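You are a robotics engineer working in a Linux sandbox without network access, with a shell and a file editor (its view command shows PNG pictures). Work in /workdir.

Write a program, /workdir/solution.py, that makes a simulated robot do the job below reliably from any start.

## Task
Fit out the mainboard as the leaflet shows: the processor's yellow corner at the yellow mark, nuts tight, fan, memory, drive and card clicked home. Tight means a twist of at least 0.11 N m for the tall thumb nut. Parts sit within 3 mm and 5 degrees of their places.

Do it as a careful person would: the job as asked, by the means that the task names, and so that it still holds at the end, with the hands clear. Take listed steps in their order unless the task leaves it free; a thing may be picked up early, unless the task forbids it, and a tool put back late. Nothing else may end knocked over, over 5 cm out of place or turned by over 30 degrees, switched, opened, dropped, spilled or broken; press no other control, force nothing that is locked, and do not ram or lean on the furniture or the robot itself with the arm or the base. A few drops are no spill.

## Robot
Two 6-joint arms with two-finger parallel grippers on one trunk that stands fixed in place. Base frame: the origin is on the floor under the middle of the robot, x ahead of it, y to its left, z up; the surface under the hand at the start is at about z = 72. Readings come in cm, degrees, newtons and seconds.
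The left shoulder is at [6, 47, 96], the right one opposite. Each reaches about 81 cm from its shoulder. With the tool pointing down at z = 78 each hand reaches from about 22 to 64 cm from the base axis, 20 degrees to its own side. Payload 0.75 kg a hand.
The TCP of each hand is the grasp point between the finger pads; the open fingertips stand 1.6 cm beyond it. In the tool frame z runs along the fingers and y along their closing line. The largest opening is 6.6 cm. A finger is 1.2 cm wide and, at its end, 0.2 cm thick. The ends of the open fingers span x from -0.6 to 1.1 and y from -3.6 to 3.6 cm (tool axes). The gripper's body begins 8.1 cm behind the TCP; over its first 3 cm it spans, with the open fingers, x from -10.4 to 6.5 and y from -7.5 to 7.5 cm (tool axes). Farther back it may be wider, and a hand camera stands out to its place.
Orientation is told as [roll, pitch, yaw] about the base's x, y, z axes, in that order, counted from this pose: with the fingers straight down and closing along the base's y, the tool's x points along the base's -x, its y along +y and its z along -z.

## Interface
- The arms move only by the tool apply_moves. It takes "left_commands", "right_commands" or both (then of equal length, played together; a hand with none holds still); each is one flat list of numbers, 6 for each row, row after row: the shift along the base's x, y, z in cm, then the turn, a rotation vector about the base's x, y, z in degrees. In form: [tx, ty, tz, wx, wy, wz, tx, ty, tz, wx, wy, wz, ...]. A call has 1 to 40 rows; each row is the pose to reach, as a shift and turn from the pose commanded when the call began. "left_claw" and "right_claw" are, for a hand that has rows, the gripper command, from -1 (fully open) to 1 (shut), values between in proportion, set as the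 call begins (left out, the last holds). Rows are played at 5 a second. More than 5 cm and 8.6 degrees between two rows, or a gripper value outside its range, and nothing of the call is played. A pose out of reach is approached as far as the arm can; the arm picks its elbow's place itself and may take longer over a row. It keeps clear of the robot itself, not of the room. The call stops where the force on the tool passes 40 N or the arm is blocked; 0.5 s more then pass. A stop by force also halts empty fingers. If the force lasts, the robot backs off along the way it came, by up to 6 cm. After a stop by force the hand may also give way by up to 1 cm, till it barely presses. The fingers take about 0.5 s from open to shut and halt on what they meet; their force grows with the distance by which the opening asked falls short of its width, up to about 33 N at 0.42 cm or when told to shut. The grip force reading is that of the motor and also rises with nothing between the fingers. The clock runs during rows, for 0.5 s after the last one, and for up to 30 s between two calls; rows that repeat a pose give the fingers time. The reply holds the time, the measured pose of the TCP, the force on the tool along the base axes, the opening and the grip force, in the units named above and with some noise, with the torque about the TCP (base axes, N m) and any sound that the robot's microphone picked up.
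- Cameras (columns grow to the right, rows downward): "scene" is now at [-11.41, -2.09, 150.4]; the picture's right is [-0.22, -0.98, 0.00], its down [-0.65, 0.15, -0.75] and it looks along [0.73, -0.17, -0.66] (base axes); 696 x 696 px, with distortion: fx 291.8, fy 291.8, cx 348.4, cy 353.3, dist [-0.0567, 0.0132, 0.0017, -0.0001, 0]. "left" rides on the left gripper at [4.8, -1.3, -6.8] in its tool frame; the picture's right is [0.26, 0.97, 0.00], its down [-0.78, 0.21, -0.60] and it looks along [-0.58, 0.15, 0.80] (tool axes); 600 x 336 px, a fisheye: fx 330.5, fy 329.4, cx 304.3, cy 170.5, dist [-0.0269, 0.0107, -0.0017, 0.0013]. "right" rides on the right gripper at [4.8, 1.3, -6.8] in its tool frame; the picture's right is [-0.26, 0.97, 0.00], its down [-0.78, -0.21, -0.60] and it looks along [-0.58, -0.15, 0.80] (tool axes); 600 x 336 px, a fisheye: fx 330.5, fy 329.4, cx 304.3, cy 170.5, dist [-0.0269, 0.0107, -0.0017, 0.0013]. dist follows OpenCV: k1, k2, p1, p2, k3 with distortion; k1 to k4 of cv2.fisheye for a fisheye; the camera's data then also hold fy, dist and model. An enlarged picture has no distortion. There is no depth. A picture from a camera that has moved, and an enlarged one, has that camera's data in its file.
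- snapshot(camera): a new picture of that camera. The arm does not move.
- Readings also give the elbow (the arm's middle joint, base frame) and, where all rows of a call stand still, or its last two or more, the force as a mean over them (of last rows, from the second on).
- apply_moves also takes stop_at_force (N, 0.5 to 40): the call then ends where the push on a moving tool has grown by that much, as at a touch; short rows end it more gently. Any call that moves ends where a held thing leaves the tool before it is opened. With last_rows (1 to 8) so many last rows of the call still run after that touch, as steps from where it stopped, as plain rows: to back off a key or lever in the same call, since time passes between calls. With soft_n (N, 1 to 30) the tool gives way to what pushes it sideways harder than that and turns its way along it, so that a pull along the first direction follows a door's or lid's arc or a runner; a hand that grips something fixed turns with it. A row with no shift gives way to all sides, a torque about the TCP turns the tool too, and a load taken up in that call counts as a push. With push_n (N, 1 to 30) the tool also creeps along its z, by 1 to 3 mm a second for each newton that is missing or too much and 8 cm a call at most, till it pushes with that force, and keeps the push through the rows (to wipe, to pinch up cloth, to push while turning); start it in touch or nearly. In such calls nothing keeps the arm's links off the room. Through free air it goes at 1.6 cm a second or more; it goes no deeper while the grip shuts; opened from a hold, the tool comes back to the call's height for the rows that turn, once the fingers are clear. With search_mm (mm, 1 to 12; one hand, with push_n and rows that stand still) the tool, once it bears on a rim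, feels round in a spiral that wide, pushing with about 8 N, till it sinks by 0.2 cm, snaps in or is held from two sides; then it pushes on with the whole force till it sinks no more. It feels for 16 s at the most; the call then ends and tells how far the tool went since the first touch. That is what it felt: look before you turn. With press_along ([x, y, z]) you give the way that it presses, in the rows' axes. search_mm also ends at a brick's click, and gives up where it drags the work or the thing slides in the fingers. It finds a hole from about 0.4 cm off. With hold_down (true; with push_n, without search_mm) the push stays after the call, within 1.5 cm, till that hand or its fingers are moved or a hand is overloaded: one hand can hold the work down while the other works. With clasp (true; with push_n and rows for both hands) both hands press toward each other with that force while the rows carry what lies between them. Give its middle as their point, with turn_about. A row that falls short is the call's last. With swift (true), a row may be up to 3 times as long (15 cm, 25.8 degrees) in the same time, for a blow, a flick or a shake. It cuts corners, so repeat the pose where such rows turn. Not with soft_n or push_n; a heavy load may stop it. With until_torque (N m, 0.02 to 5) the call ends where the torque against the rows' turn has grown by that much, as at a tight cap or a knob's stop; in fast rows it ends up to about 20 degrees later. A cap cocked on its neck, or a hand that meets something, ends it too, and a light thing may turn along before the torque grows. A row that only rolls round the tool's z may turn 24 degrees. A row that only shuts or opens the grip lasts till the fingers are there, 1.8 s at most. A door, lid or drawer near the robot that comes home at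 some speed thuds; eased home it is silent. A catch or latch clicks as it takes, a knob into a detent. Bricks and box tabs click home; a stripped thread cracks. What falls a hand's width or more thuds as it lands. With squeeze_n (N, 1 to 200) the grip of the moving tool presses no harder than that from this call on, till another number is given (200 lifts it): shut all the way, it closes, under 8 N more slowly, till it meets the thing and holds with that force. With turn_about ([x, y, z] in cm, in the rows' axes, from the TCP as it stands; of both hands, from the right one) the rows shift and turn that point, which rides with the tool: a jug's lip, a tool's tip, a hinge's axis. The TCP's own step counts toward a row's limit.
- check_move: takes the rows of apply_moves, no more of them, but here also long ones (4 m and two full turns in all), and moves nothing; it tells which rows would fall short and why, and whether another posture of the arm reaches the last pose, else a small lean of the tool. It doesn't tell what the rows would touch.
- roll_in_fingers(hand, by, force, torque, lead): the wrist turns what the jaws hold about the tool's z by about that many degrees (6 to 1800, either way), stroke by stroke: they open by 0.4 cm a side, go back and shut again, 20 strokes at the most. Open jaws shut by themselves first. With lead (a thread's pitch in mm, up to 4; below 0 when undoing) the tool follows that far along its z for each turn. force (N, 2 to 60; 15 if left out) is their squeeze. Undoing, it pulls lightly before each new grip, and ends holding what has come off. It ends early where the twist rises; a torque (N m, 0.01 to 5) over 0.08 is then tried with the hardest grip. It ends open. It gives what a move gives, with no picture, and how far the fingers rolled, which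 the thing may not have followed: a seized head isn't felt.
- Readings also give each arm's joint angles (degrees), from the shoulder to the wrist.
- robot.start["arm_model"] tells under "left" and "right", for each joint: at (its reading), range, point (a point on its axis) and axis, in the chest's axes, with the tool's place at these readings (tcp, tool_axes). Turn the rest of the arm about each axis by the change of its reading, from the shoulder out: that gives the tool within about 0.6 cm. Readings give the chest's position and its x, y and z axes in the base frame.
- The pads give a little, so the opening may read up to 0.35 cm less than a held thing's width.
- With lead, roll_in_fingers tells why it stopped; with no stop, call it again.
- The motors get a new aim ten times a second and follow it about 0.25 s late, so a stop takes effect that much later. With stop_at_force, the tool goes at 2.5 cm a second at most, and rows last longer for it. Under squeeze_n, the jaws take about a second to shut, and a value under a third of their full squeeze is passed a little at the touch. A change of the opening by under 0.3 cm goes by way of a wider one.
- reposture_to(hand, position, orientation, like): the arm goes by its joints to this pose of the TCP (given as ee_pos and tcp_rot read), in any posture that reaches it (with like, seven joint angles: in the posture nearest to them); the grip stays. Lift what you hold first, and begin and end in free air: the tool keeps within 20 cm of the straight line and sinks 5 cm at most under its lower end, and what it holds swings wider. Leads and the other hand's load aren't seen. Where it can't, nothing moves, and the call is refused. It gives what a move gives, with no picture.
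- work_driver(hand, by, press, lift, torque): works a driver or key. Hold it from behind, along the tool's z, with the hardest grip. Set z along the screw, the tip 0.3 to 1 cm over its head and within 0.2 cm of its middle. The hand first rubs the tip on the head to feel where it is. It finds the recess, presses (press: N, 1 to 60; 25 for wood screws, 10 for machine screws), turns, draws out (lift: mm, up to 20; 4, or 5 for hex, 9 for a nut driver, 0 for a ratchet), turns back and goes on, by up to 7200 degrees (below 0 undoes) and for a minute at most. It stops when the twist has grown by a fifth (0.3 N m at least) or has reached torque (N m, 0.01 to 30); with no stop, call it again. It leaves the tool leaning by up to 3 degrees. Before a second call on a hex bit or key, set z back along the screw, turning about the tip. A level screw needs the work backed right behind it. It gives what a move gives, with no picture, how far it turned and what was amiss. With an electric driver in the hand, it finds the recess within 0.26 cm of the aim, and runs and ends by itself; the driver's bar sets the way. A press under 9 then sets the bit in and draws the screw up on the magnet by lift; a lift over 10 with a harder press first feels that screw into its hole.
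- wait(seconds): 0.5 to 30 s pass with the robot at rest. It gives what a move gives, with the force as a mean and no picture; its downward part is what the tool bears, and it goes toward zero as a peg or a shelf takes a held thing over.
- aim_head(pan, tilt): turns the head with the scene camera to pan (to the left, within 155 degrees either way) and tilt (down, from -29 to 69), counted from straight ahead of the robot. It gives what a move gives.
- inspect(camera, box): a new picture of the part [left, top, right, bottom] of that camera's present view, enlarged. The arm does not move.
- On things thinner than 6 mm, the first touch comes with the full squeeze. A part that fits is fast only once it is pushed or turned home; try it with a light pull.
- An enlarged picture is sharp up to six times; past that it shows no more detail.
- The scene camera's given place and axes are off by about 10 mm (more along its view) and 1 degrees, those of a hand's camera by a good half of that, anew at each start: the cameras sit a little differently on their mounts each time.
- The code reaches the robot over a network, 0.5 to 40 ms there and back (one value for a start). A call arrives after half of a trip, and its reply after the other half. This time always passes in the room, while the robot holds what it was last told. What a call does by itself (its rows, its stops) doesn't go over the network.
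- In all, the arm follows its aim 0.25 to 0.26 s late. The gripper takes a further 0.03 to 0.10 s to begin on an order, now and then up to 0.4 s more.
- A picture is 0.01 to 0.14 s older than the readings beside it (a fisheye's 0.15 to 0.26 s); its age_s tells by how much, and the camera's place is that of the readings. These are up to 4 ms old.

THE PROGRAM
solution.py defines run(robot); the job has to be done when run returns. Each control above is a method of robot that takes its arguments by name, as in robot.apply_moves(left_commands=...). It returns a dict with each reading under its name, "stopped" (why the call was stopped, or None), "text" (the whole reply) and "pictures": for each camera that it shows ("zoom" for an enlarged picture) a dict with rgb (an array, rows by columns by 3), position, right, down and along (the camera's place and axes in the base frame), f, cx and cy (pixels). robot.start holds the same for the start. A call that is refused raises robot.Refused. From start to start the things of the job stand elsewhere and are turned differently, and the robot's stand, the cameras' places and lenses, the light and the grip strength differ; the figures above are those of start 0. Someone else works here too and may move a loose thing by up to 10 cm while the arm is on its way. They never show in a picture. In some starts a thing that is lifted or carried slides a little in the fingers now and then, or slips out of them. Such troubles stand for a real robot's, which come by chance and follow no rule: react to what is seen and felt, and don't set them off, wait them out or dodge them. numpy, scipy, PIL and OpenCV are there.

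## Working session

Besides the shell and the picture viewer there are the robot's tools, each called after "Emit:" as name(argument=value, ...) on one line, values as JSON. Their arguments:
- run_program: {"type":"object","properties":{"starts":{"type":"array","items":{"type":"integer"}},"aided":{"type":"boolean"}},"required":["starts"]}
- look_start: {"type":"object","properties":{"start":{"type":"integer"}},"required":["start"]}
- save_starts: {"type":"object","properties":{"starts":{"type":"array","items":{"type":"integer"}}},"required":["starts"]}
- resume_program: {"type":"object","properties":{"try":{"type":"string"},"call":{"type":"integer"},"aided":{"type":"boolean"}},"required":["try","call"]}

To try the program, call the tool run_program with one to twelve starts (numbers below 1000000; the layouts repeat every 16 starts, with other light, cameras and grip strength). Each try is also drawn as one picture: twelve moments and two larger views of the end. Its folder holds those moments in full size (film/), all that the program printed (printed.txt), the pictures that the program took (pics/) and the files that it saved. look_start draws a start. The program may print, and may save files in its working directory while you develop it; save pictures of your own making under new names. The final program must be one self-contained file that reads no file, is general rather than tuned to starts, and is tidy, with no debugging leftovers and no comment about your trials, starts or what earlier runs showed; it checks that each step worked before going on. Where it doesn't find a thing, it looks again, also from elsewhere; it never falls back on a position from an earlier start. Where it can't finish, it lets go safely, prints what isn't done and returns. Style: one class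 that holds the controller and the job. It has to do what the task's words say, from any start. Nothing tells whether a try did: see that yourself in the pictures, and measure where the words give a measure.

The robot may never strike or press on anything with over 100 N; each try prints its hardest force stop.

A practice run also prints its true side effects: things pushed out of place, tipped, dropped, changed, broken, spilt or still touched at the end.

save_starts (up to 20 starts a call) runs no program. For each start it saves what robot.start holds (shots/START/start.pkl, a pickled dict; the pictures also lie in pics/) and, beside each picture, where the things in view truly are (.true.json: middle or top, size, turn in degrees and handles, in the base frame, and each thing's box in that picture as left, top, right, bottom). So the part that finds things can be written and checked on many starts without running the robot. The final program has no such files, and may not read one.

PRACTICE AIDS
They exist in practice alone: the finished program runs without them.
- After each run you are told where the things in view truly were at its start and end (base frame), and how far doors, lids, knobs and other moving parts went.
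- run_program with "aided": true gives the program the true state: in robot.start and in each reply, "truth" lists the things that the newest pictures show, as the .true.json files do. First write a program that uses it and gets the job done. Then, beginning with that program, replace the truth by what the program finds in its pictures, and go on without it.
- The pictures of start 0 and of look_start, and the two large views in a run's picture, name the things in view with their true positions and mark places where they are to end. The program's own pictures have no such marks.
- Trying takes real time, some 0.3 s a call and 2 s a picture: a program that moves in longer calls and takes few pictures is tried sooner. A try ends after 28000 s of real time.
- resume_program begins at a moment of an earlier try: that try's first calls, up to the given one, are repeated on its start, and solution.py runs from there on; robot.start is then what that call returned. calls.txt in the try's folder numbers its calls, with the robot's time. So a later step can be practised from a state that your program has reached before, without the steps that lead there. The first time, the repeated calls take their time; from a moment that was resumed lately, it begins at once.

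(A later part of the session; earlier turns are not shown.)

```bash
cd /workdir; cat src/a_*.py src/b_*.py
```

```text
from types import SimpleNamespace as Record

import cv2
import numpy as np
from scipy.spatial import ConvexHull
from scipy.spatial.transform import Rotation

# ---------------------------------------------------------------- poses (4 x 4, cm)

X, Y, Z = np.eye(3)
DEG = np.pi / 180


def pose(at=(0, 0, 0), turn=(0, 0, 0)):
    """A pose from a place and a rotation, given as a matrix or as a rotation vector in degrees."""
    turn = np.array(turn, float)
    T = np.eye(4)
    T[:3, :3] = turn if turn.ndim == 2 else Rotation.from_rotvec(turn, degrees=True).as_matrix()
    T[:3, 3] = at
    return T


def offset(step):
    return pose(step[:3], step[3:])


def inv(T):
    return np.linalg.inv(T)


def unit(v):
    return v / (np.linalg.norm(v, axis=-1, keepdims=True) + 1e-12)


def place(T, points):
    return np.asarray(points, float) @ T[:3, :3].T + T[:3, 3]


def nudge(T, step):
    """T shifted by step[:3] and turned about its own origin by step[3:] (degrees), in the outer axes."""
    moved = pose(turn=step[3:]) @ T
    moved[..., :3, 3] = T[..., :3, 3] + step[:3]
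    return moved


def step_to(goal, T):
    """The step that nudges T to goal."""
    turn = Rotation.from_matrix(goal[:3, :3] @ T[:3, :3].T).as_rotvec(degrees=True)
    return np.r_[goal[:3, 3] - T[:3, 3], turn]


def shifted(T, by):
    return pose(by) @ T


def spread(shift, turn):
    """The covariance of a step, from standard deviations in cm and degrees."""
    return np.diag(np.r_[np.broadcast_to(shift, 3), np.broadcast_to(turn, 3)].astype(float) ** 2)


def cross_matrix(v):
    return np.cross(np.asarray(v)[..., None, :], -np.eye(3))


def lever(offset):
    """Turns a step about one point into the same motion as a step about a point offset from it."""
    return np.block([[np.eye(3), -DEG * cross_matrix(offset)], [np.zeros((3, 3)), np.eye(3)]])


def spread_about(pivot, T, axes, shift, turn):
    """The covariance of steps of T when it may shift along the axes of another pose, and turn about them at a pivot."""
    carry = lever(T[:3, 3] - pivot) @ np.kron(np.eye(2), axes[:3, :3])
    return carry @ spread(shift, turn) @ carry.T

# ---------------------------------------------------------------- shapes made of convex solids

FACES = 26


def box(x, y, z, colour):
    """A box between the given limits; a single number stands for plus and minus that."""
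    x, y, z = [(-v, v) if np.isscalar(v) else v for v in (x, y, z)]
    return np.array([[a, b, c] for a in x for b in y for c in z], float), colour


def prism(outline, z, colour):
    return np.array([[a, b, c] for a, b in outline for c in z], float), colour


def disc(radius, z, colour, sides=FACES - 2):
    angles = np.arange(sides) * 2 * np.pi / sides
    return prism(radius * np.c_[np.cos(angles), np.sin(angles)], z, colour)


def moved(solids, at=(0, 0, 0), turn=(0, 0, 0)):
    T = pose(at, turn)
    return [(place(T, corners), colour) for corners, colour in solids]


def copies(solids, places):
    return [s for at in places for s in moved(solids, (*at, 0))]


def shape(solids, spacing=0.05):
    """Prepares solids for ray casting (face planes) and for fitting (points along their edges)."""
    planes, edges, first = [], [], 0
    for corners, _ in solids:
        hull = ConvexHull(corners)
        faces = hull.equations[np.unique(hull.equations.round(5), axis=0, return_index=True)[1]]
        planes.append(np.r_[faces, np.repeat(faces[:1], FACES - len(faces), 0)])
        for f, others in enumerate(hull.neighbors):
            for k, g in enumerate(others):
                a, b = hull.equations[[f, g], :3]
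                if g > f and a @ b < 0.9999:
                    edges.append([*(first + np.delete(hull.simplices[f], k)), *a, *b])
        first += len(corners)
    corners, edges = np.concatenate([c for c, _ in solids]), np.array(edges)
    ends = edges[:, :2].astype(int)
    run = corners[ends[:, 1]] - corners[ends[:, 0]]
    length = np.linalg.norm(run, axis=1)
    count = np.maximum(length / spacing, 1).astype(int) * (length > 0.03)
    edge = np.repeat(np.arange(len(edges)), count)
    part = (np.arange(len(edge)) - (np.cumsum(count) - count)[edge] + 0.5) / count[edge]
    low, high = (np.array([pick(c, 0) for c, _ in solids]) for pick in (np.min, np.max))
    centre = (low.min(0) + high.max(0)) / 2
    radius = np.linalg.norm(corners - centre, axis=1).max()
    return Record(planes=np.array(planes), colours=np.array([c for _, c in solids], float), low=low, high=high,
                  centre=centre, radius=radius, grain=max(radius / 14, 0.25),
                  solids=[c for c, _ in solids], corners=corners, points=corners[ends[edge, 0]] + part[:, None] * run[edge],
                  ends=ends[edge], part=part,  #DEV
                  along=unit(run)[edge], weight=(length / np.maximum(count, 1))[edge],
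                  normals=edges[edge, 2:].reshape(-1, 2, 3))


def cast(form, eye, rays):
    """Where rays from eye first meet a shape: the multiple of each ray, the solid and the face's normal."""
    rays32 = np.where(np.abs(rays) < 1e-9, 1e-9, rays).astype(np.float32)
    near, far = np.zeros((len(rays), len(form.low)), np.float32), np.float32(np.inf)
    for k in range(3):
        a, b = ((side[:, k] - eye[k]).astype(np.float32) / rays32[:, k, None] for side in (form.low, form.high))
        near, far = np.maximum(near, np.minimum(a, b)), np.minimum(far, np.maximum(a, b))
    ray, solid = np.nonzero(near <= far + 1e-5)
    slope = np.einsum('pfk,pk->pf', form.planes[solid, :, :3], rays[ray])
    slope[np.abs(slope) < 1e-12] = 1e-12
    reach = -(form.planes[..., :3] @ eye + form.planes[..., 3])[solid] / slope
    entry = np.where(slope < 0, reach, -np.inf)
    face, depth = entry.argmax(1), entry.max(1)
    hit = np.flatnonzero((depth > 0) & (depth <= np.where(slope > 0, reach, np.inf).min(1)))
    hit = hit[np.argsort(-depth[hit])]
    out = Record(depth=np.full(len(rays), np.inf), solid=np.full(len(rays), -1), normal=np.zeros((len(rays), 3)))
    out.depth[ray[hit]], out.solid[ray[hit]] = depth[hit], solid[hit]
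    out.normal[ray[hit]] = form.planes[solid[hit], face[hit], :3]
    return out


def distance(form, T, points, wide=1.0):
    """How near the points come to the boxes round a shape's solids; level distances count `wide` times less."""
    points = place(inv(T), points)
    scale = np.where(np.abs(T[2, :3]) > 0.7, 1, 1 / wide)
    points = points[(np.maximum(form.low.min(0) - points, points - form.high.max(0)) * scale).max(1) < 3]
    out = np.maximum(form.low - points[:, None], points[:, None] - form.high) * scale
    return np.min(np.linalg.norm(out.clip(0), axis=2) + out.max(2).clip(None, 0), initial=3)


def apart(form, T, points):
    """The least by which the points lie outside a shape's solids."""
    return (form.planes[..., :3] @ place(inv(T), points).T + form.planes[..., 3:]).max(1).min()


def skin(form):
    """Points on the box round a shape, about a centimetre apart along its edges."""
    low, high = form.low.min(0), form.high.max(0)
    grid = np.stack(np.meshgrid(*(np.linspace(a, b, int(b - a) + 2) for a, b in zip(low, high))), -1).reshape(-1, 3)
    return grid[((grid == low) | (grid == high)).sum(1) > 1]


def height_map(things):
    """The heights of things (shape, pose) over the table, in cells of a millimetre."""
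    heights = np.zeros((1200, 600), np.float32)
    for corners in sorted((place(T, c) for form, T in things for c in form.solids), key=lambda c: c[:, 2].max()):
        outline = cv2.convexHull((corners[:, :2] * 10 + (300, 600)).round().astype(np.int32))
        cv2.fillConvexPoly(heights, outline, float(corners[:, 2].max()))
    return heights


def height_at(heights, points):
    cells = (points[..., :2] * 10 + (300, 600)).round().astype(int)
    return heights[cells[..., 1].clip(0, 1199), cells[..., 0].clip(0, 599)]


def lower_along(form, T, ray, heights):
    """T moved along a ray to the nearest place where the shape rests on the heights."""
    corners = place(T, form.corners)
    low, high = corners.min(0), corners.max(0)
    eye = (low + high) / 2 - 500 * Z
    rays = np.stack(np.meshgrid(*(np.arange(a, b, 0.15) for a, b in zip(low[:2], high[:2])), low[2]), -1).reshape(-1, 3) - eye
    depth = cast(form, place(inv(T), eye), rays @ T[:3, :3]).depth
    under = eye + (rays * depth.clip(0, 9)[:, None])[np.isfinite(depth)]
    moves = np.arange(low[2] - 12, low[2] + 0.3, 0.03)[:, None] * ray / -ray[2]
    points = under + moves[:, None]
    free = np.percentile(points[..., 2] - height_at(heights, points), 1, axis=1) > 0
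    return shifted(T, min(moves[:-1][free[:-1] & ~free[1:]], key=np.linalg.norm, default=np.zeros(3)))
```

```bash
cd /workdir; cat src/c_*.py src/d_*.py
```

```text
# ---------------------------------------------------------------- the kit (cm; colours are RGB and 1 if matt, 0 if shiny)

GREEN, BLUE, BLACK, GREY = (35, 100, 65, 1), (85, 115, 150, 1), (35, 35, 35, 1), (85, 85, 85, 1)
WHITE, YELLOW, RED, METAL = (215, 212, 205, 1), (230, 175, 25, 1), (150, 35, 35, 1), (170, 170, 170, 0)
BRASS, NAVY, ORANGE, AZURE = (185, 160, 55, 1), (25, 55, 150, 1), (225, 145, 30, 1), (45, 115, 205, 1)
SCARLET, SLATE, ALLOY = (190, 50, 25, 1), (62, 62, 72, 1), (175, 175, 178, 1)

TABLE, KIT_TOP, BOARD_TOP = 72, 1.2, 3.2
SOCKET, STUDS, CARD_SLOT, DRIVE_PORT = (2.6, 1.4), (3, 3.9), (-6.8, 3), (-8, -6)
MEMORY_SLOTS = (1.6, -6.8), (1.6, -9.2)
PEDESTAL, DRIVE_HOLDER, CARD_HOLDER = (-3.3, 19), (-7.8, -35), (4.25, -24.55)
STICK_HOLDERS = (-10.3, -23.5), (-5.3, -23.5)
CUPS = [(-10.8, 20 + 4.2 * k) for k in range(4)]
HOLDERS = np.array([*CUPS, *STICK_HOLDERS, DRIVE_HOLDER, CARD_HOLDER])
REGIONS = [np.array([-3, y, KIT_TOP]) for y in (0, 29, -29)]
TIP, OPEN = np.array([.36, 0, 1.5]), 6.6


def slot(half_length, half_width, height, lip, groove, colour):
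    """A connector along x: two walls whose inner sides slope down to a groove."""
    wall = [(groove, 0), (half_width, 0), (half_width, height), (lip, height), (groove, height - 1.5 * (lip - groove))]
    wall = moved([prism(wall, (-half_length, half_length), colour)], turn=np.c_[Y, Z, X])
    ends = copies([box(0.08, groove, (0, height - 0.05), colour)], [(k * (half_length - 0.08), 0) for k in (1, -1)])
    return wall + moved(wall, turn=180 * Z) + ends


def corner_guides(outer, inner, start, z, colour):
    """Four angle pieces round a square."""
    pair = [box((start, outer), (inner, outer), z, colour), box((inner, outer), (start, inner), z, colour)]
    return [s for k in range(4) for s in moved(pair, turn=90 * k * Z)]


def square(x, y):
    return [(a * x, b * y) for a in (1, -1) for b in (1, -1)]


def mainboard():
    """The mainboard on its tray; the origin is on the table under its middle."""
    stud = [disc(.355, (0, .96), METAL, 6), disc(.19, (.96, 2.2), METAL)]
    socket = [box(2.2, 2.2, (0, .41), BLACK), *corner_guides(2.2, 1.91, 1, (.41, .68), BLACK)]
    parts = moved(socket + copies(stud, square(*STUDS)), (*SOCKET, 0))
    parts += copies(slot(7, .41, .73, .21, .1, WHITE), MEMORY_SLOTS)
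    parts += moved(slot(4.6, .41, .77, .23, .1, NAVY), (*CARD_SLOT, 0), 90 * Z)
    parts += moved(slot(1.09, .54, .76, .35, .22, SCARLET), (*DRIVE_PORT, 0), 90 * Z)
    parts += [prism([(-.65, 4.65), (.56, 4.65), (-.65, 3.44)], (0, .02), YELLOW)]
    parts += moved([disc(1.1, (0, .33), BLACK), disc(1, (.33, .41), METAL)], (-4, 5, 0))
    parts += [box((-4.9, -2.9), (-2.7, .3), (0, .7), METAL), box((.5, 5.5), (-11.3, -10.5), (0, 1), BLACK)]
    for x, y, half in ((-5, 9, .45), (-7.8, 9.8, .35), (-4, -4.5, .4), (-8.2, -3.6, .3), (-7, -9.5, .5)):
        parts += moved([box(half, half, (0, .1), BLACK)], (x, y, 0))
    parts += copies([box(.39, .39, (0, .58), GREY)], [(8.4, -1.9 + 1.25 * k) for k in range(7)])
    parts += copies([disc(.3, (0, .79), (*BLACK[:3], 0))], [(-.8 + 1.3 * k, 7.9) for k in range(7)])
    parts += copies([disc(.29, (0, .12), METAL)], square(8.9, 10.8))
    for x, height in (((-2.4, -.4), 2.8), ((.5, 2.7), 1.4), ((3.3, 5.3), 2.6), ((5.9, 7.7), 2.8)):
        parts += [box(x, (9.2, 11.4), (0, height), METAL)]
    return [box(10.25, 12.25, (KIT_TOP, 1.9), GREY), box(9.55, 11.45, (BOARD_TOP - .16, BOARD_TOP), GREEN),
            *moved(parts, BOARD_TOP * Z)]


def kit_board():
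    """The blue board with its holders, in the mainboard's frame."""
    holders = copies([disc(.89, (0, 1.2), BLACK)], CUPS) + copies([box(1.16, 1.16, (0, 1), BLACK)], [PEDESTAL])
    holders += copies([box(.9, 7.55, (0, .66), BLACK)], STICK_HOLDERS)
    holders += copies([box(.73, 1.66, (0, .66), BLACK)], [DRIVE_HOLDER])
    holders += copies([box(.92, 5.15, (0, .66), BLACK), box((-1.73, -.52), (-5.8, 4.2), (0, 1.15), BLACK)], [CARD_HOLDER])
    return [box((-14.3, 10.7), 39, (KIT_TOP - .01, KIT_TOP), BLUE), *moved(holders, KIT_TOP * Z)]


def processor():
    return [box(1.872, 1.872, (0, .17), (25, 80, 45, 1)), box(1.605, 1.605, (.17, .46), WHITE),
            prism([(-1.555, 1.555), (-.59, 1.555), (-1.555, .59)], (.46, .47), YELLOW)]


def heatsink():
    plate, fins = .45, 2.42
    return [box(3.7, 4.7, (0, plate), (*ALLOY[:3], 0)), box(2.82, 2.82, (plate, fins), (105, 105, 105, 0)),
            *copies([disc(.29, (plate - .01, plate + .003), (*GREY[:3], 0))], square(*STUDS)),
            *corner_guides(2.82, 2.56, 1.75, (fins, 2.9), BLACK)]


def nut():
    return [disc(.45, (0, 2.5), (115, 100, 35, 1)), disc(.8, (2.5, 3.71), (140, 122, 45, 1)), disc(.71, (3.71, 3.8), BRASS),
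            disc(.24, (3.79, 3.803), BLACK)]


def fan():
    frame = square(2.5, 2.28) + square(2.28, 2.5)
    return [prism(frame, (0, 1.5), WHITE), disc(2.36, (1.49, 1.502), (130, 128, 125, 0)),
            disc(.8, (1.49, 1.504), AZURE), *copies([disc(.2, (1.49, 1.503), BLACK)], square(2, 2))]


def stick():
    """A memory stick along x, its label at -x."""
    rib = [box(.195, .365, (2.93, 3.625), (45, 40, 42, 1))]
    return [box(6.65, .08, (0, .78), BLACK), box(6.57, .35, (.78, 3.61), RED), box((-6.16, -3.78), .365, (2.04, 3.625), WHITE),
            *copies(rib, [(-1.98 + .797 * k, 0) for k in range(11)])]


def drive():
    """The drive, its label toward -x."""
    return [box(.2, .9, (0, .78), BLACK), box(.4, 1.3, (.78, 3.6), AZURE), box(.41, 1.09, (1.27, 3.13), WHITE)]


def card():
    """The graphics card: the origin is under the middle of its contacts, the bracket at +y, the fan toward -x."""
    rotor = [disc(2, (0, .01), (25, 25, 25, 0)), disc(.675, (0, .02), (130, 140, 155, 0))]
    return [box(.08, (-7.08, 7.9), (.65, 6.15), (42, 46, 42, 1)), box(.08, 4.25, (0, .65), (120, 95, 35, 0)),
            box((-1.46, -.08), (-6.6, 5.1), (1.27, 5.92), SLATE), box((-1.215, -.4), (-5.74, 4.12), (5.92, 5.93), ORANGE),
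            box((-1.57, .18), (7.9, 8), (.4, 7), METAL), box((-.73, -.08), (6.68, 7.9), (2.79, 4), METAL),
            *moved(rotor, (-1.46, -1.19, 3.5), -90 * Y)]


def fingers(gap):
    """Both fingers, in the tool's frame."""
    tip = [(x, y, 1.5) for x in (-.14, .86) for y in (0, .17)]
    wedge = np.array(tip + [(x, y, -4) for x in (-2.15, 1.94) for y in (.57, 2.66)])
    root = box((-2.3, 1.93), (.61, 2.72), (-8.1, -4), BLACK)[0]
    bulge = place(pose((1.64, 0, -5), -90 * X), disc(1.09, (.61, 2.72), BLACK, 12)[0])
    return [((corners + gap / 2 * Y) * [1, side, 1], BLACK) for side in (1, -1) for corners in (wedge, root, bulge)]


def gripper(gap):
    """The fingers, and the body behind them with its camera and its motor."""
    return fingers(gap) + [box(3.3, 7.5, (-12, -8.1), BLACK), box((3.3, 6.6), 2.7, (-9.5, -6.3), BLACK),
                           box((-10.6, -3.3), 2.5, (-15, -8.3), BLACK), box(4, 4, (-23, -12), BLACK)]


def surroundings():
    """The table, the bulk of the kit and the mainboard, and the leaflet and whatever else stands behind them."""
    return [box(90, 90, (-9, 0), WHITE), box((-14.3, 10.7), 39, (0, KIT_TOP), BLUE), box(9.55, 11.45, (0, BOARD_TOP), GREEN),
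            box((16, 60), 90, (0, 9), WHITE), box((19, 60), 90, (9, 40), WHITE)]


def gripper_points(gap):
    """Points on the outside of a gripper, for collision checks."""
    finger = [(x + k * dx, gap / 2 + y + k * dy, 1.55 - k) for k in (0, .4, .8, 1.3, 2, 3, 4.2, 5.5)
              for x, dx in ((-.2, -.37), (.36, 0), (.92, .2)) for y, dy in ((0, .1), (.2, .45))]
    finger += [(x, gap / 2 + y, z) for x in (-2.3, 2.8) for y in (.6, 2.7) for z in (-5, -8)]
    body = [(x, y, z) for x in (-3.3, 0, 3.3) for y in np.linspace(-7.5, 7.5, 7) for z in (-8.1, -12)]
    body += [(x, y, z) for x in (4, 6.6) for y in (-2.7, 0, 2.7) for z in (-6.3, -9.5)]
    body += [(x, y, z) for x in (-6, -8.2, -10.6) for y in (-2.5, 0, 2.5) for z in (-8.3, -15)]
    body += [(x, y, -23) for x, y in square(4, 4)]
    return np.r_[finger, np.array(finger) * [1, -1, 1], body]

# ---------------------------------------------------------------- fitting shapes to pictures


def view_of(picture):
    """A picture with its lens and its camera's pose as the robot gives it."""
    u, _, v = np.linalg.svd(np.c_[picture['right'], picture['down'], picture['along']])
    return Record(rgb=np.asarray(picture['rgb'], np.float32), pose=pose(picture['position'], u @ v),
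                  f=np.array([picture['f'], picture.get('fy', picture['f'])]),
                  centre=np.array([picture['cx'], picture['cy']]), blurred={},
                  model=picture.get('model'), dist=picture.get('dist'), gain=np.ones(3), jaws=None)


def project(view, points):
    seen = (points - view.pose[:3, 3]) @ view.pose[:3, :3]
    flat = seen[..., :2] / np.maximum(seen[..., 2:], 1e-3)
    r2 = np.minimum((flat ** 2).sum(-1, keepdims=True), 1e4) + 1e-12
    if view.model == 'fisheye':
        angle = np.arctan(np.sqrt(r2))
        flat = flat * angle * np.polyval([*view.dist[::-1], 1], angle ** 2) / np.sqrt(r2)
    elif view.model:
        k1, k2, p1, p2, k3 = view.dist
        flat = flat * (np.polyval([k3, k2, k1, 1], r2) + 2 * (flat @ [p2, p1])[..., None]) + r2 * [p2, p1]
    return view.centre + view.f * flat


def in_picture(view, pixels, margin=3):
    return ((pixels > margin) & (pixels < np.array(view.rgb.shape[1::-1]) - 1 - margin)).all(-1)


def frame(view, points):
    """A square box in the picture round the given points, as far as it has room."""
    pixels, size = project(view, np.asarray(points, float)), np.array(view.rgb.shape[1::-1])
    low, high = pixels.min(0).clip(0, size), pixels.max(0).clip(0, size)
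    half = np.minimum(max((high - low).max(), size[0] / 12) / 2, size / 2)
    middle = ((low + high) / 2).clip(half, size - half)
    return [int(v) for v in (*(middle - half), *(middle + half))]


def colours_at(view, pixels, blur=0.6):
    if blur not in view.blurred:
        view.blurred[blur] = cv2.GaussianBlur(view.rgb, (0, 0), blur)
    rows = pixels.reshape(len(pixels), -1, 2).astype(np.float32)
    found = cv2.remap(view.blurred[blur], rows, None, cv2.INTER_LINEAR, borderMode=cv2.BORDER_REPLICATE)
    return found.reshape(*pixels.shape[:-1], 3)


def look_along(view, things, rays):
    """The nearest of the things (shape, pose) on each ray: its number, depth, normal and shaded colour."""
    out = Record(thing=np.full(len(rays), -1), depth=np.full(len(rays), np.inf),
                 normal=np.zeros((len(rays), 3)), colour=np.zeros((len(rays), 4)))
    for k, (form, T) in enumerate(things):
        hit = cast(form, place(inv(T), view.pose[:3, 3]), rays @ T[:3, :3])
        nearer = hit.depth < out.depth
        out.thing[nearer], out.depth[nearer] = k, hit.depth[nearer]
        out.normal[nearer], out.colour[nearer] = hit.normal[nearer] @ T[:3, :3].T, form.colours[hit.solid[nearer]]
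    out.colour[:, :3] *= 0.65 + 0.35 * out.normal[:, 2:].clip(0, 1)
    return out


def outline(view, form, T, others=(), side=1.2, count=700):
    """Points on the edges that a shape at T shows, with the colours to expect `side` pixels to either side."""
    eye = view.pose[:3, 3]
    facing = np.einsum('nfk,nk->nf', form.normals, place(inv(T), eye) - form.points) > 0
    sharp = (form.normals[:, 0] * form.normals[:, 1]).sum(1) < 0.9
    index = np.flatnonzero((facing[:, 0] != facing[:, 1]) | (facing[:, 0] & sharp))
    points, along = place(T, form.points[index]), form.along[index] @ T[:3, :3].T
    pixels = project(view, points)
    run = (project(view, points + 0.01 * along) - pixels) / 0.01
    length = np.cumsum(np.linalg.norm(run, axis=1) * form.weight[index] * in_picture(view, pixels))
    gap = max(2.0, length[-1] / (2.5 * count))
    keep = np.flatnonzero(np.diff(length // gap, prepend=0))
    index, points, along, pixels, run = (a[keep] for a in (index, points, along, pixels, run))
    across, rays = unit(run[:, ::-1] * [1, -1]), points - eye
    aside = unit(np.cross(rays, along)) * 0.01
    aside *= side / ((project(view, points + aside) - pixels) * across).sum(1, keepdims=True)
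    met = look_along(view, [(form, T), *others], np.r_[rays, rays + aside, rays - aside])
    thing, depth = met.thing.reshape(3, -1), met.depth.reshape(3, -1)
    normal, colour = met.normal.reshape(3, -1, 3), met.colour.reshape(3, -1, 4)
    slack = 1 - 0.04 / np.linalg.norm(rays, axis=1)
    differ = (np.abs(colour[1] - colour[2]).sum(1) > 1) | ((normal[1] * normal[2]).sum(1) < 0.8)
    covered = ((thing[1:] > 0) & (depth[1:] < 1 - 12 * (1 - slack))).any(0)
    ok = (depth[0] > slack) & (differ | (thing[1] != thing[2])) & ~covered
    contrast = (colour[1, :, :3] - colour[2, :, :3]) * view.gain
    known = (colour[1:, :, 3] > 0).all(0) & (np.linalg.norm(contrast, axis=1) > 45)
    return Record(index=index[ok], points=points[ok], pixels=pixels[ok], across=across[ok], gap=gap,
                  contrast=(unit(contrast) * known[:, None])[ok], own=(thing[1:] == 0)[:, ok], colour=colour[1:, ok])


def sensitivity(view, edges, centre):
    """How the edge points move in the picture (2 x 6 each) as their shape is nudged about centre."""
    slopes = np.stack([project(view, edges.points + 0.01 * axis) - edges.pixels for axis in (X, Y, Z)], -1) / 0.01
    return np.concatenate([slopes, -DEG * slopes @ cross_matrix(edges.points - centre)], -1)


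def leverage(slopes):
    """Weights for edge points that favour the few which alone pin down some way of moving."""
    own = np.sqrt(np.einsum('nj,jk,nk->n', slopes, inv(slopes.T @ slopes + len(slopes) * 0.02 * np.eye(6)), slopes))
    return own / own.sum()


def strength(change, contrast):
    """The size of a change of colour, counting only the expected direction where there is one."""
    size = np.sqrt((change ** 2).sum(-1))
    return np.where(contrast.any(-1), (change * contrast).sum(-1).clip(0), 0.8 * size)


def edge_marks(view, edges, reach):
    """For each edge point, the offsets and weights of the best few picture edges along its normal."""
    offsets = np.arange(-reach - 1.5, reach + 1.6, 0.5)
    line = edges.pixels[:, None] + offsets[:, None] * edges.across[:, None]
    along = edges.across[:, None, ::-1] * [1, -1]
    profile = sum(colours_at(view, line + k * along) for k in (-1.5, 0, 1.5)) / 3
    rise = strength(profile[:, 2:] - profile[:, :-2], edges.contrast[:, None])
    before, peak, after = rise[:, :-2], rise[:, 1:-1], rise[:, 2:]
    weight = peak / (peak + 2.5 + 0.04 * profile[:, 2:-2].mean(-1)) * ((peak >= before) & (peak > after))
    where = offsets[2:-2] + 0.25 * ((after - before) / np.maximum(2 * peak - before - after, 1e-6)).clip(-1, 1)
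    best = np.argsort(-weight, 1)[:, :4]
    return np.take_along_axis(where, best, 1), np.take_along_axis(weight, best, 1) ** 2


def share_out(where, weight, width):
    """Shares each edge point among its marks: how far it is trusted, and the offset it asks for."""
    like = weight * np.exp(-0.5 * (where / width) ** 2)
    total = like.sum(1) + 1e-12
    return total / (total + 0.12), (like * where).sum(1) / total


def refine(view, form, T, prior, cov, others=(), reaches=(6, 3, 2)):
    """Draws a shape from T onto the picture's edges, held by a prior pose with covariance cov."""
    stiff = inv(cov)
    for reach in reaches:
        edges = outline(view, form, T, others)
        if len(edges.index) < 12:
            return Record(pose=T, cov=cov, support=0.0, count=0, seen=0.0, score=0.0)
        where, weight = edge_marks(view, edges, reach)
        slopes = np.einsum('nk,nkj->nj', edges.across, sensitivity(view, edges, T[:3, 3]))
        off, step = step_to(T, prior), np.zeros(6)
        worth = min(edges.gap / 6, 1.0)
        for width in np.geomspace(reach / 2, max(reach / 5, 0.6), 7):
            trust, ask = share_out(where - (slopes @ step)[:, None], weight, width)
            info = (slopes.T * trust) @ slopes * worth / width ** 2
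            step += np.linalg.solve(info + stiff, slopes.T @ (trust * ask) * worth / width ** 2 - stiff @ (off + step))
        T = nudge(T, step)
    agree = (weight * np.exp(-0.5 * ((where - (slopes @ step)[:, None]) / 0.7) ** 2)).max(1)
    agree = agree / (agree + 0.12) * 1.12
    strain = (off + step) @ stiff @ (off + step)
    return Record(pose=T, cov=inv(info / 4 + stiff), info=info / 4, support=agree.mean(), count=len(agree),
                  seen=agree.sum() * edges.gap, score=agree @ leverage(slopes @ np.linalg.cholesky(cov)) - 0.002 * strain)


def match(view, edges, pixels, side):
    """How well each edge point fits when put at each row of pixels, judged at a blur of about `side` pixels."""
    a, b = (colours_at(view, pixels + k * side * edges.across, 0.6 * side) for k in (1, -1))
    rise = strength(a - b, edges.contrast.astype(np.float32))
    return rise / (rise + 8 + 0.08 * (a + b).mean(-1))


def fit(view, form, prior, cov, others=(), tries=3):
    """Finds a shape near its prior pose, searching as widely as the covariance asks."""
    edges = outline(view, form, prior, others, count=150)
    if len(edges.index) < 12:
        return refine(view, form, prior, prior, cov, others)
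    root = np.linalg.cholesky(cov)
    doubt = np.sqrt(((sensitivity(view, edges, prior[:3, 3]) @ root) ** 2).sum((1, 2)).mean())
    starts = [prior]
    if doubt > 2.5:
        side = round(float(np.clip(doubt / 5, 1.5, 5)), 1)
        edges = outline(view, form, prior, others, side, 200)
        slopes = sensitivity(view, edges, prior[:3, 3]) @ root
        random, weights = np.random.default_rng(0), leverage(np.einsum('nk,nkj->nj', edges.across, slopes) / side)
        draws, scale = random.normal(size=(2500, 6)) * 1.3, 1.3 * side / doubt
        for _ in range(4):
            pixels = edges.pixels + np.tensordot(draws, slopes, (1, 2))
            value = match(view, edges, pixels, side) @ weights - 0.001 * (draws ** 2).sum(1)
            leaders = []
            for _ in range(10):
                leaders.append(value.argmax())
                value[np.abs(pixels[:, ::8] - pixels[leaders[-1], ::8]).mean((1, 2)) < 0.8 * side] = -1
            best = draws[leaders]
            draws = np.r_[best, np.repeat(best, 60, 0) + random.normal(size=(600, 6)) * scale]
            scale *= 0.7
        starts += [nudge(prior, root @ draw) for draw in best[:tries]]
    best = max((refine(view, form, T, prior, cov, others, (5, 3)) for T in starts), key=lambda found: found.score)
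    return refine(view, form, best.pose, prior, cov, others, (2,))



def likeness(seen, colour):
    """How well seen colours suit a surface's colour, with room for shade and gloss."""
    seen, shiny, colour = seen + 20, 1 - colour[..., 3], colour[..., :3] + 20
    hue = ((unit(seen) - unit(colour)) ** 2).sum(-1) / 0.13 ** 2
    shade = np.log(seen.sum(-1) / colour.sum(-1)) / (0.4 + 0.3 * shiny)
    return np.exp(-0.5 * (hue + shade ** 2))


def balance(view, things, others):
    """Finds the picture's colour cast from the matt surfaces of things that are known to be in it."""
    rays = np.stack(np.meshgrid(*[np.linspace(-1, 1, 30)] * 2, 1), -1).reshape(-1, 3) * [*(view.centre / view.f), 1]
    rays = rays @ view.pose[:3, :3].T
    met, pixels = look_along(view, [*things, *others], rays), project(view, view.pose[:3, 3] + rays)
    matt = (met.thing >= 0) & (met.thing < len(things)) & (met.colour[:, 3] > 0) & in_picture(view, pixels)
    if matt.sum() > 80:
        view.gain = np.median(colours_at(view, pixels[matt]) / met.colour[matt, :3], 0)


def pattern(view, form, T, side, others=(), count=40):
    """What a shape at T looks like from afar: spots on it with their colours, and pairs of spots across its rim."""
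    eye, corners = view.pose[:3, 3], place(T, form.corners)
    centre = (corners.min(0) + corners.max(0)) / 2
    right = unit(np.cross(view.pose[:3, 1], centre - eye))
    steps = np.linspace(-1, 1, 48) * (np.linalg.norm(corners - centre, axis=1).max() + 2 * side)
    rays = (centre - eye + steps[:, None] * right + steps[:, None, None] * unit(np.cross(centre - eye, right))).reshape(-1, 3)
    met, random = look_along(view, [(form, T), *others], rays), np.random.default_rng(0)
    own, cell = (met.thing == 0) & in_picture(view, project(view, eye + rays)), steps[1] - steps[0]
    layers = (np.c_[own, met.colour, met.depth.clip(0, 9)] * own[:, None]).reshape(48, 48, -1)
    layers = cv2.GaussianBlur(layers, (0, 0), 0.6 * side / cell)
    cover, slope = layers[..., 0].ravel(), np.reshape(np.gradient(layers[..., 0]), (2, -1)).T
    mean = layers.reshape(len(rays), -1)[:, 1:] / cover.clip(1e-9)[:, None]
    inner = np.flatnonzero(own & (cover > 0.85 * cover.max()))
    rim = np.flatnonzero(own & (np.linalg.norm(slope, axis=1) > 0.7 * np.abs(slope).max()))
    if min(len(inner), len(rim)) < 8:
        return None
    rarity = np.linalg.norm(mean[inner, :3] - np.median(mean[inner, :3], 0), axis=1) + 25
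    inner, rim = random.choice(inner, count, p=rarity / rarity.sum()), random.choice(rim, count)
    inward = unit(slope[rim]) @ [unit(rays[48] - rays[0]), right]
    points = eye + rays * mean[:, 4:]
    return Record(points=np.r_[points[inner], points[rim] + inward * (side - cell / 2), points[rim] - inward * (side + cell / 2)],
                  colour=mean[inner, :4].astype('f'), blur=round(0.6 * side * view.f[0] / np.linalg.norm(centre - eye), 1))


def resemblance(view, look, pixels):
    """How well a pattern fits when its spots are put at each row of pixels."""
    inner, within, without = np.split(colours_at(view, pixels, look.blur) / view.gain.astype('f'), 3, 1)
    rise = np.sqrt(((within - without) ** 2).sum(-1))
    rim = (rise / (rise + 10 + 0.1 * (within + without).mean(-1))).mean(1)
    a, b = (np.log(c + 20) - np.log(c + 20).mean(-2, keepdims=True) for c in (inner, look.colour[:, :3]))
    agree = ((a * b).mean((1, 2)) + 0.01) / np.sqrt(((a ** 2).mean((1, 2)) + 0.01) * ((b ** 2).mean() + 0.01))
    return likeness(inner, look.colour).mean(1) * rim * (0.3 + 0.7 * agree.clip(0)) * in_picture(view, pixels).mean(1)


def painted(view, things):
    """A copy of a view with the given things painted over."""
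    view = Record(**vars(view) | dict(rgb=view.rgb.copy(), blurred={}))
    for corners in (place(T, corners) for form, T in things for corners in form.solids):
        hull = cv2.convexHull(project(view, corners).clip(-9999, 9999).round().astype(np.int32))
        cv2.fillConvexPoly(view.rgb, hull, (view.gain * BLUE[:3]).tolist())
    return view


def judge(view, form, guess, narrow, wide, others):
    """Fits a shape near a guess, within the narrow covariance unless the wide one does much better, and scores its looks."""
    finds = [fit(view, form, guess, cov, others) for cov in (narrow, wide)]
    for found in finds:
        look = pattern(view, form, found.pose, form.grain / 2, others, 150)
        found.fit, found.score = found.score, found.support * resemblance(view, look, project(view, look.points)[None])[0] if look else 0
    finds[0].rival = finds[1].rival = [(round(float(f.support), 2), round(float(f.score), 2)) for f in finds]  #DEV
    return finds[int(finds[1].fit > 1.08 * finds[0].fit)]


def search(view, form, turns, period, middle, reach, others=()):
    """Looks all over a square for a shape in any of the turns and at any yaw, at about the height of the square's middle."""
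    centre, radius, cell = form.centre, form.radius, form.grain
    steps = np.arange(-reach, reach, 1.3 * cell)
    spots = middle + np.stack(np.meshgrid(steps, steps, 0), -1).reshape(-1, 3)
    spots = spots[in_picture(view, project(view, spots))]
    pixels = project(view, spots)
    slopes = np.stack([project(view, spots + axis) - pixels for axis in (X, Y, Z)], 1)
    poses, values, bare = [], [], painted(view, others)
    for turn in turns if len(spots) else []:
        for yaw in np.linspace(0, period, int(period * DEG * radius / cell / 2.2) + 1, endpoint=False):
            T = pose(turn=yaw * Z) @ pose(turn=turn)
            T[:3, 3] = -(place(T, centre) * [1, 1, 0] + place(T, form.corners).min(0) * Z)
            look = pattern(view, form, shifted(T, middle), cell)
            if look:
                poses.append(T)
                values.append(resemblance(bare, look, (pixels[:, None] + (look.points - middle) @ slopes).astype('f')))
    values, best = np.array(values), Record(score=0)
        if best.score > (0.28 if tried < 4 else 0.22) or values.max(initial=0) < 0.2:
            break
        t, s = np.unravel_index(values.argmax(), values.shape)
        alike = np.array([np.linalg.norm(step_to(T, poses[t])[3:]) < 25 for T in poses])
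        values[np.ix_(alike, np.linalg.norm(spots - spots[s], axis=1) < 0.4 * radius)] = 0
        level, tilted = (spread(1.5 * cell, (tilt, tilt, 5)) for tilt in (0.3, 9))
        best = max(best, judge(view, form, shifted(poses[t], spots[s]), level, tilted, others), key=lambda found: found.score)
        best.tried = getattr(best, 'tried', tried)  #DEV
    return best
```

```bash
cd /workdir; cat src/e_*.py
```

```text
# ---------------------------------------------------------------- the arms' kinematics

DOWN = np.diag([-1.0, 1.0, -1.0])
JOINTS = [0, 1, 3, 4, 5, 6]


def arm_of(model, chest):
    """An arm's joint axes, ranges and link lengths, from the robot's description of it."""
    points, axes = place(chest, np.array(model['point'])[JOINTS]), unit(np.array(model['axis'])[JOINTS]) @ chest[:3, :3].T
    at, tool = np.array(model['at'])[JOINTS], chest @ pose(model['tcp'], np.transpose(model['tool_axes']))
    upper, fore = points[2] - points[1], points[4] - points[2]
    return Record(shoulder=points[1], sense=np.sign(axes[0, 2]), range=np.array(model['range'])[JOINTS],
                  upper=np.linalg.norm(upper), fore=np.linalg.norm(fore), hand=np.linalg.norm(tool[:3, 3] - points[4]),
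                  crank=np.arccos(unit(upper) @ unit(fore)) / DEG - at[2])


def forward(arm, q):
    """The tool's pose at joint angles q, and the joints' places and axes."""
    s = arm.sense
    links = [(0, s * Z, q[0]), (0, Y, q[1] - arm.crank), (arm.upper, Y, q[2] + arm.crank),
             (0, s * Z, q[3]), (arm.fore, Y, q[4]), (0, s * Z, q[5])]
    T, points, axes = pose(arm.shoulder), [], []
    for length, axis, angle in links:
        T = T @ pose(length * Z, axis * angle)
        points.append(T[:3, 3])
        axes.append(T[:3, :3] @ axis)
    return T @ pose(arm.hand * Z), np.array(points), np.array(axes)


def jacobian(arm, q):
    """The tool's step (cm, degrees) for a degree of each joint."""
    T, points, axes = forward(arm, q)
    return np.r_[np.cross(axes, T[:3, 3] - points).T * DEG, axes.T]


def inverse(arm, T, offsets=0):
    """Joint readings for tool poses (elbow up), and by how many degrees they stay clear of limits and full stretch."""
    wrist = T[..., :3, 3] - arm.hand * T[..., :3, 2] - arm.shoulder
    out, up = np.hypot(wrist[..., 0], wrist[..., 1]), wrist[..., 2]
    fold = (out ** 2 + up ** 2 - arm.upper ** 2 - arm.fore ** 2) / (2 * arm.upper * arm.fore)
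    bend = np.arccos(fold.clip(-1, 1))
    swing = np.arctan2(wrist[..., 1], wrist[..., 0])
    lean = np.arctan2(out, up) - np.arctan2(arm.fore * np.sin(bend), arm.upper + arm.fore * np.cos(bend))
    fore = Rotation.from_euler('ZY', np.stack([swing, lean + bend], -1).reshape(-1, 2)).as_matrix()
    rest = np.swapaxes(fore, 1, 2).reshape(*swing.shape, 3, 3) @ T[..., :3, :3]
    q = np.stack([arm.sense * swing, lean + arm.crank * DEG, bend - arm.crank * DEG,
                  arm.sense * np.arctan2(rest[..., 1, 2], rest[..., 0, 2]), np.arccos(rest[..., 2, 2].clip(-1, 1)),
                  arm.sense * np.arctan2(rest[..., 2, 1], -rest[..., 2, 0])], -1) / DEG - offsets
    room = np.minimum(q - arm.range[:, 0], arm.range[:, 1] - q).min(-1)
    trunk = np.linalg.norm((wrist + arm.shoulder)[..., :2], axis=-1)
    room = np.minimum.reduce([room, bend / DEG - 8 - 100 * (fold - 1).clip(0), q[..., 4] - 12, 100 - np.abs(q[..., 3]),
                              3 * (trunk - 21)])
    return q, room


def approach(tool):
    """The axes by which a tool comes to a thing: across its closing line, along that line, and up at right angles to it."""
    up = unit(Z - tool[:3, 1] * tool[2, 1])
    return np.c_[np.cross(tool[:3, 1], up), tool[:3, 1], up]


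# ---------------------------------------------------------------- how the parts are held, and where they go

SCREW_TRAVEL, NUT_GRIP, NUT_GAP = .43, 2.85, 2.5


def pinches(tip, closing, width, most, approach=-Z, cost=0.0, aside=()):
    """Tool poses in a part's frame, pitched about the closing line, with the fingertips' lowest corner at tip or aside of it."""
    found = []
    for y in (closing, -closing):
        for pitch in np.arange(-most, most + 1, 5):
            z = place(pose(turn=y * pitch), approach)
            turn = np.c_[np.cross(y, z), y, z]
            at = np.array(tip) - approach * 0.5 * abs(np.sin(pitch * DEG)) - turn @ TIP
            for shift in (0, *aside, *np.negative(aside)):
                found.append(Record(pose=pose(at + shift * np.cross(y, approach), turn), width=width,
                                    pitch=pitch, shift=shift,  #DEV
                                    gap=min(OPEN, width + 1.2), cost=cost + (pitch / 20) ** 2 + (shift / 1.5) ** 2))
    return found


def part(name, solids, turns, home, places, entry, weight, grasps, lying=(), clicks=False, skew=0):
    """A kind of part. It looks the same after each of `turns` turns, and meets its place `entry` above the seat.

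    It may also rest in the `lying` turns, and may be taken askew by `skew` degrees, as the fingers set it straight."""
    form = shape(solids)
    grasps = [g for g in grasps if apart(form, np.eye(4), place(g.pose, gripper_points(min(OPEN, g.width + 1)))) > 0.1]
    tilted = [(pose(turn=15 * axis) @ pose(turn=turn))[:3, :3] for turn in (0 * Z, *lying) for axis in (X, -X, Y, -Y)]
    return Record(name=name, form=form, skin=skin(form), grasps=grasps, places=[pose(at) for at in places], clicks=clicks,
                  turns=np.array([pose(turn=360 * k / turns * Z) for k in range(turns)]), home=home,
                  rests=[([0 * Z], 360 / turns), (lying, 360), (tilted, 360)], entry=entry, weight=weight, skew=skew,
                  stands=home[1, 3] > 0)


def parts():
    """The kinds of parts, in the leaflet's order."""
    seat, slots = np.array([*SOCKET, BOARD_TOP + .4]), BOARD_TOP + .2
    cooler, pedestal = seat + .45 * Z, pose((*PEDESTAL, KIT_TOP + 1))

    def both(tip, width, most, **more):
        return pinches(tip, X, width, most, **more) + pinches(tip, Y, width, most, **more)

    return [
        part('processor', processor(), 1, pedestal, [seat], .3, .3, both((0, 0, 0), 3.75, 35), skew=20),
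        part('heatsink', heatsink(), 2, pedestal, [cooler], 1.35, 2, both((0, 0, 1), 5.64, 45, aside=[1.4]), skew=15),
        part('nut', nut(), 24, pedestal, [cooler + (x, y, .45 + SCREW_TRAVEL) for x, y in square(*STUDS)], .5, .3,
             pinches((0, 0, 2.75), Y, 1.6, 55), [82 * Y]),
        part('fan', fan(), 4, pedestal, [cooler + 2.4 * Z], .5, .3, pinches((0, 0, .3), Y, 5, 40), clicks=True, skew=25),
        part('stick', stick(), 1, pose((*STICK_HOLDERS[0], KIT_TOP), -90 * Z), [(*at, slots) for at in MEMORY_SLOTS], .6, .3,
             pinches((0, 0, 2.2), Y, .7, 30, aside=[1.6])
             + [g for k in (1, -1) for g in pinches((0, .25 * k, 1.8), Z, 3.6, 35, k * Y, aside=[1.6, 3.2])],
             [90 * X, -90 * X], True),
        part('drive', drive(), 1, pose((*DRIVE_HOLDER, KIT_TOP)), [(*DRIVE_PORT, slots)], .6, .1,
             pinches((0, 0, 2.2), X, .8, 30) + pinches((0, 0, 2.2), Y, 2.6, 55, cost=.5), [90 * Y], True),
        part('card', card(), 1, pose((*CARD_HOLDER, KIT_TOP)), [(*CARD_SLOT, slots)], .6, 1.5,
             pinches((-.7, 0, 4.4), X, 1.55, 30, aside=[1.6, 3]) + pinches((-.55, 0, 3.1), Z, 6.2, 35, -X, aside=[1.6, 3])
             + pinches((-.3, 0, 3.6), Z, 4.66, 35, X, aside=[1.6, 3]), [-90 * Y, 90 * Y], True)]
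```

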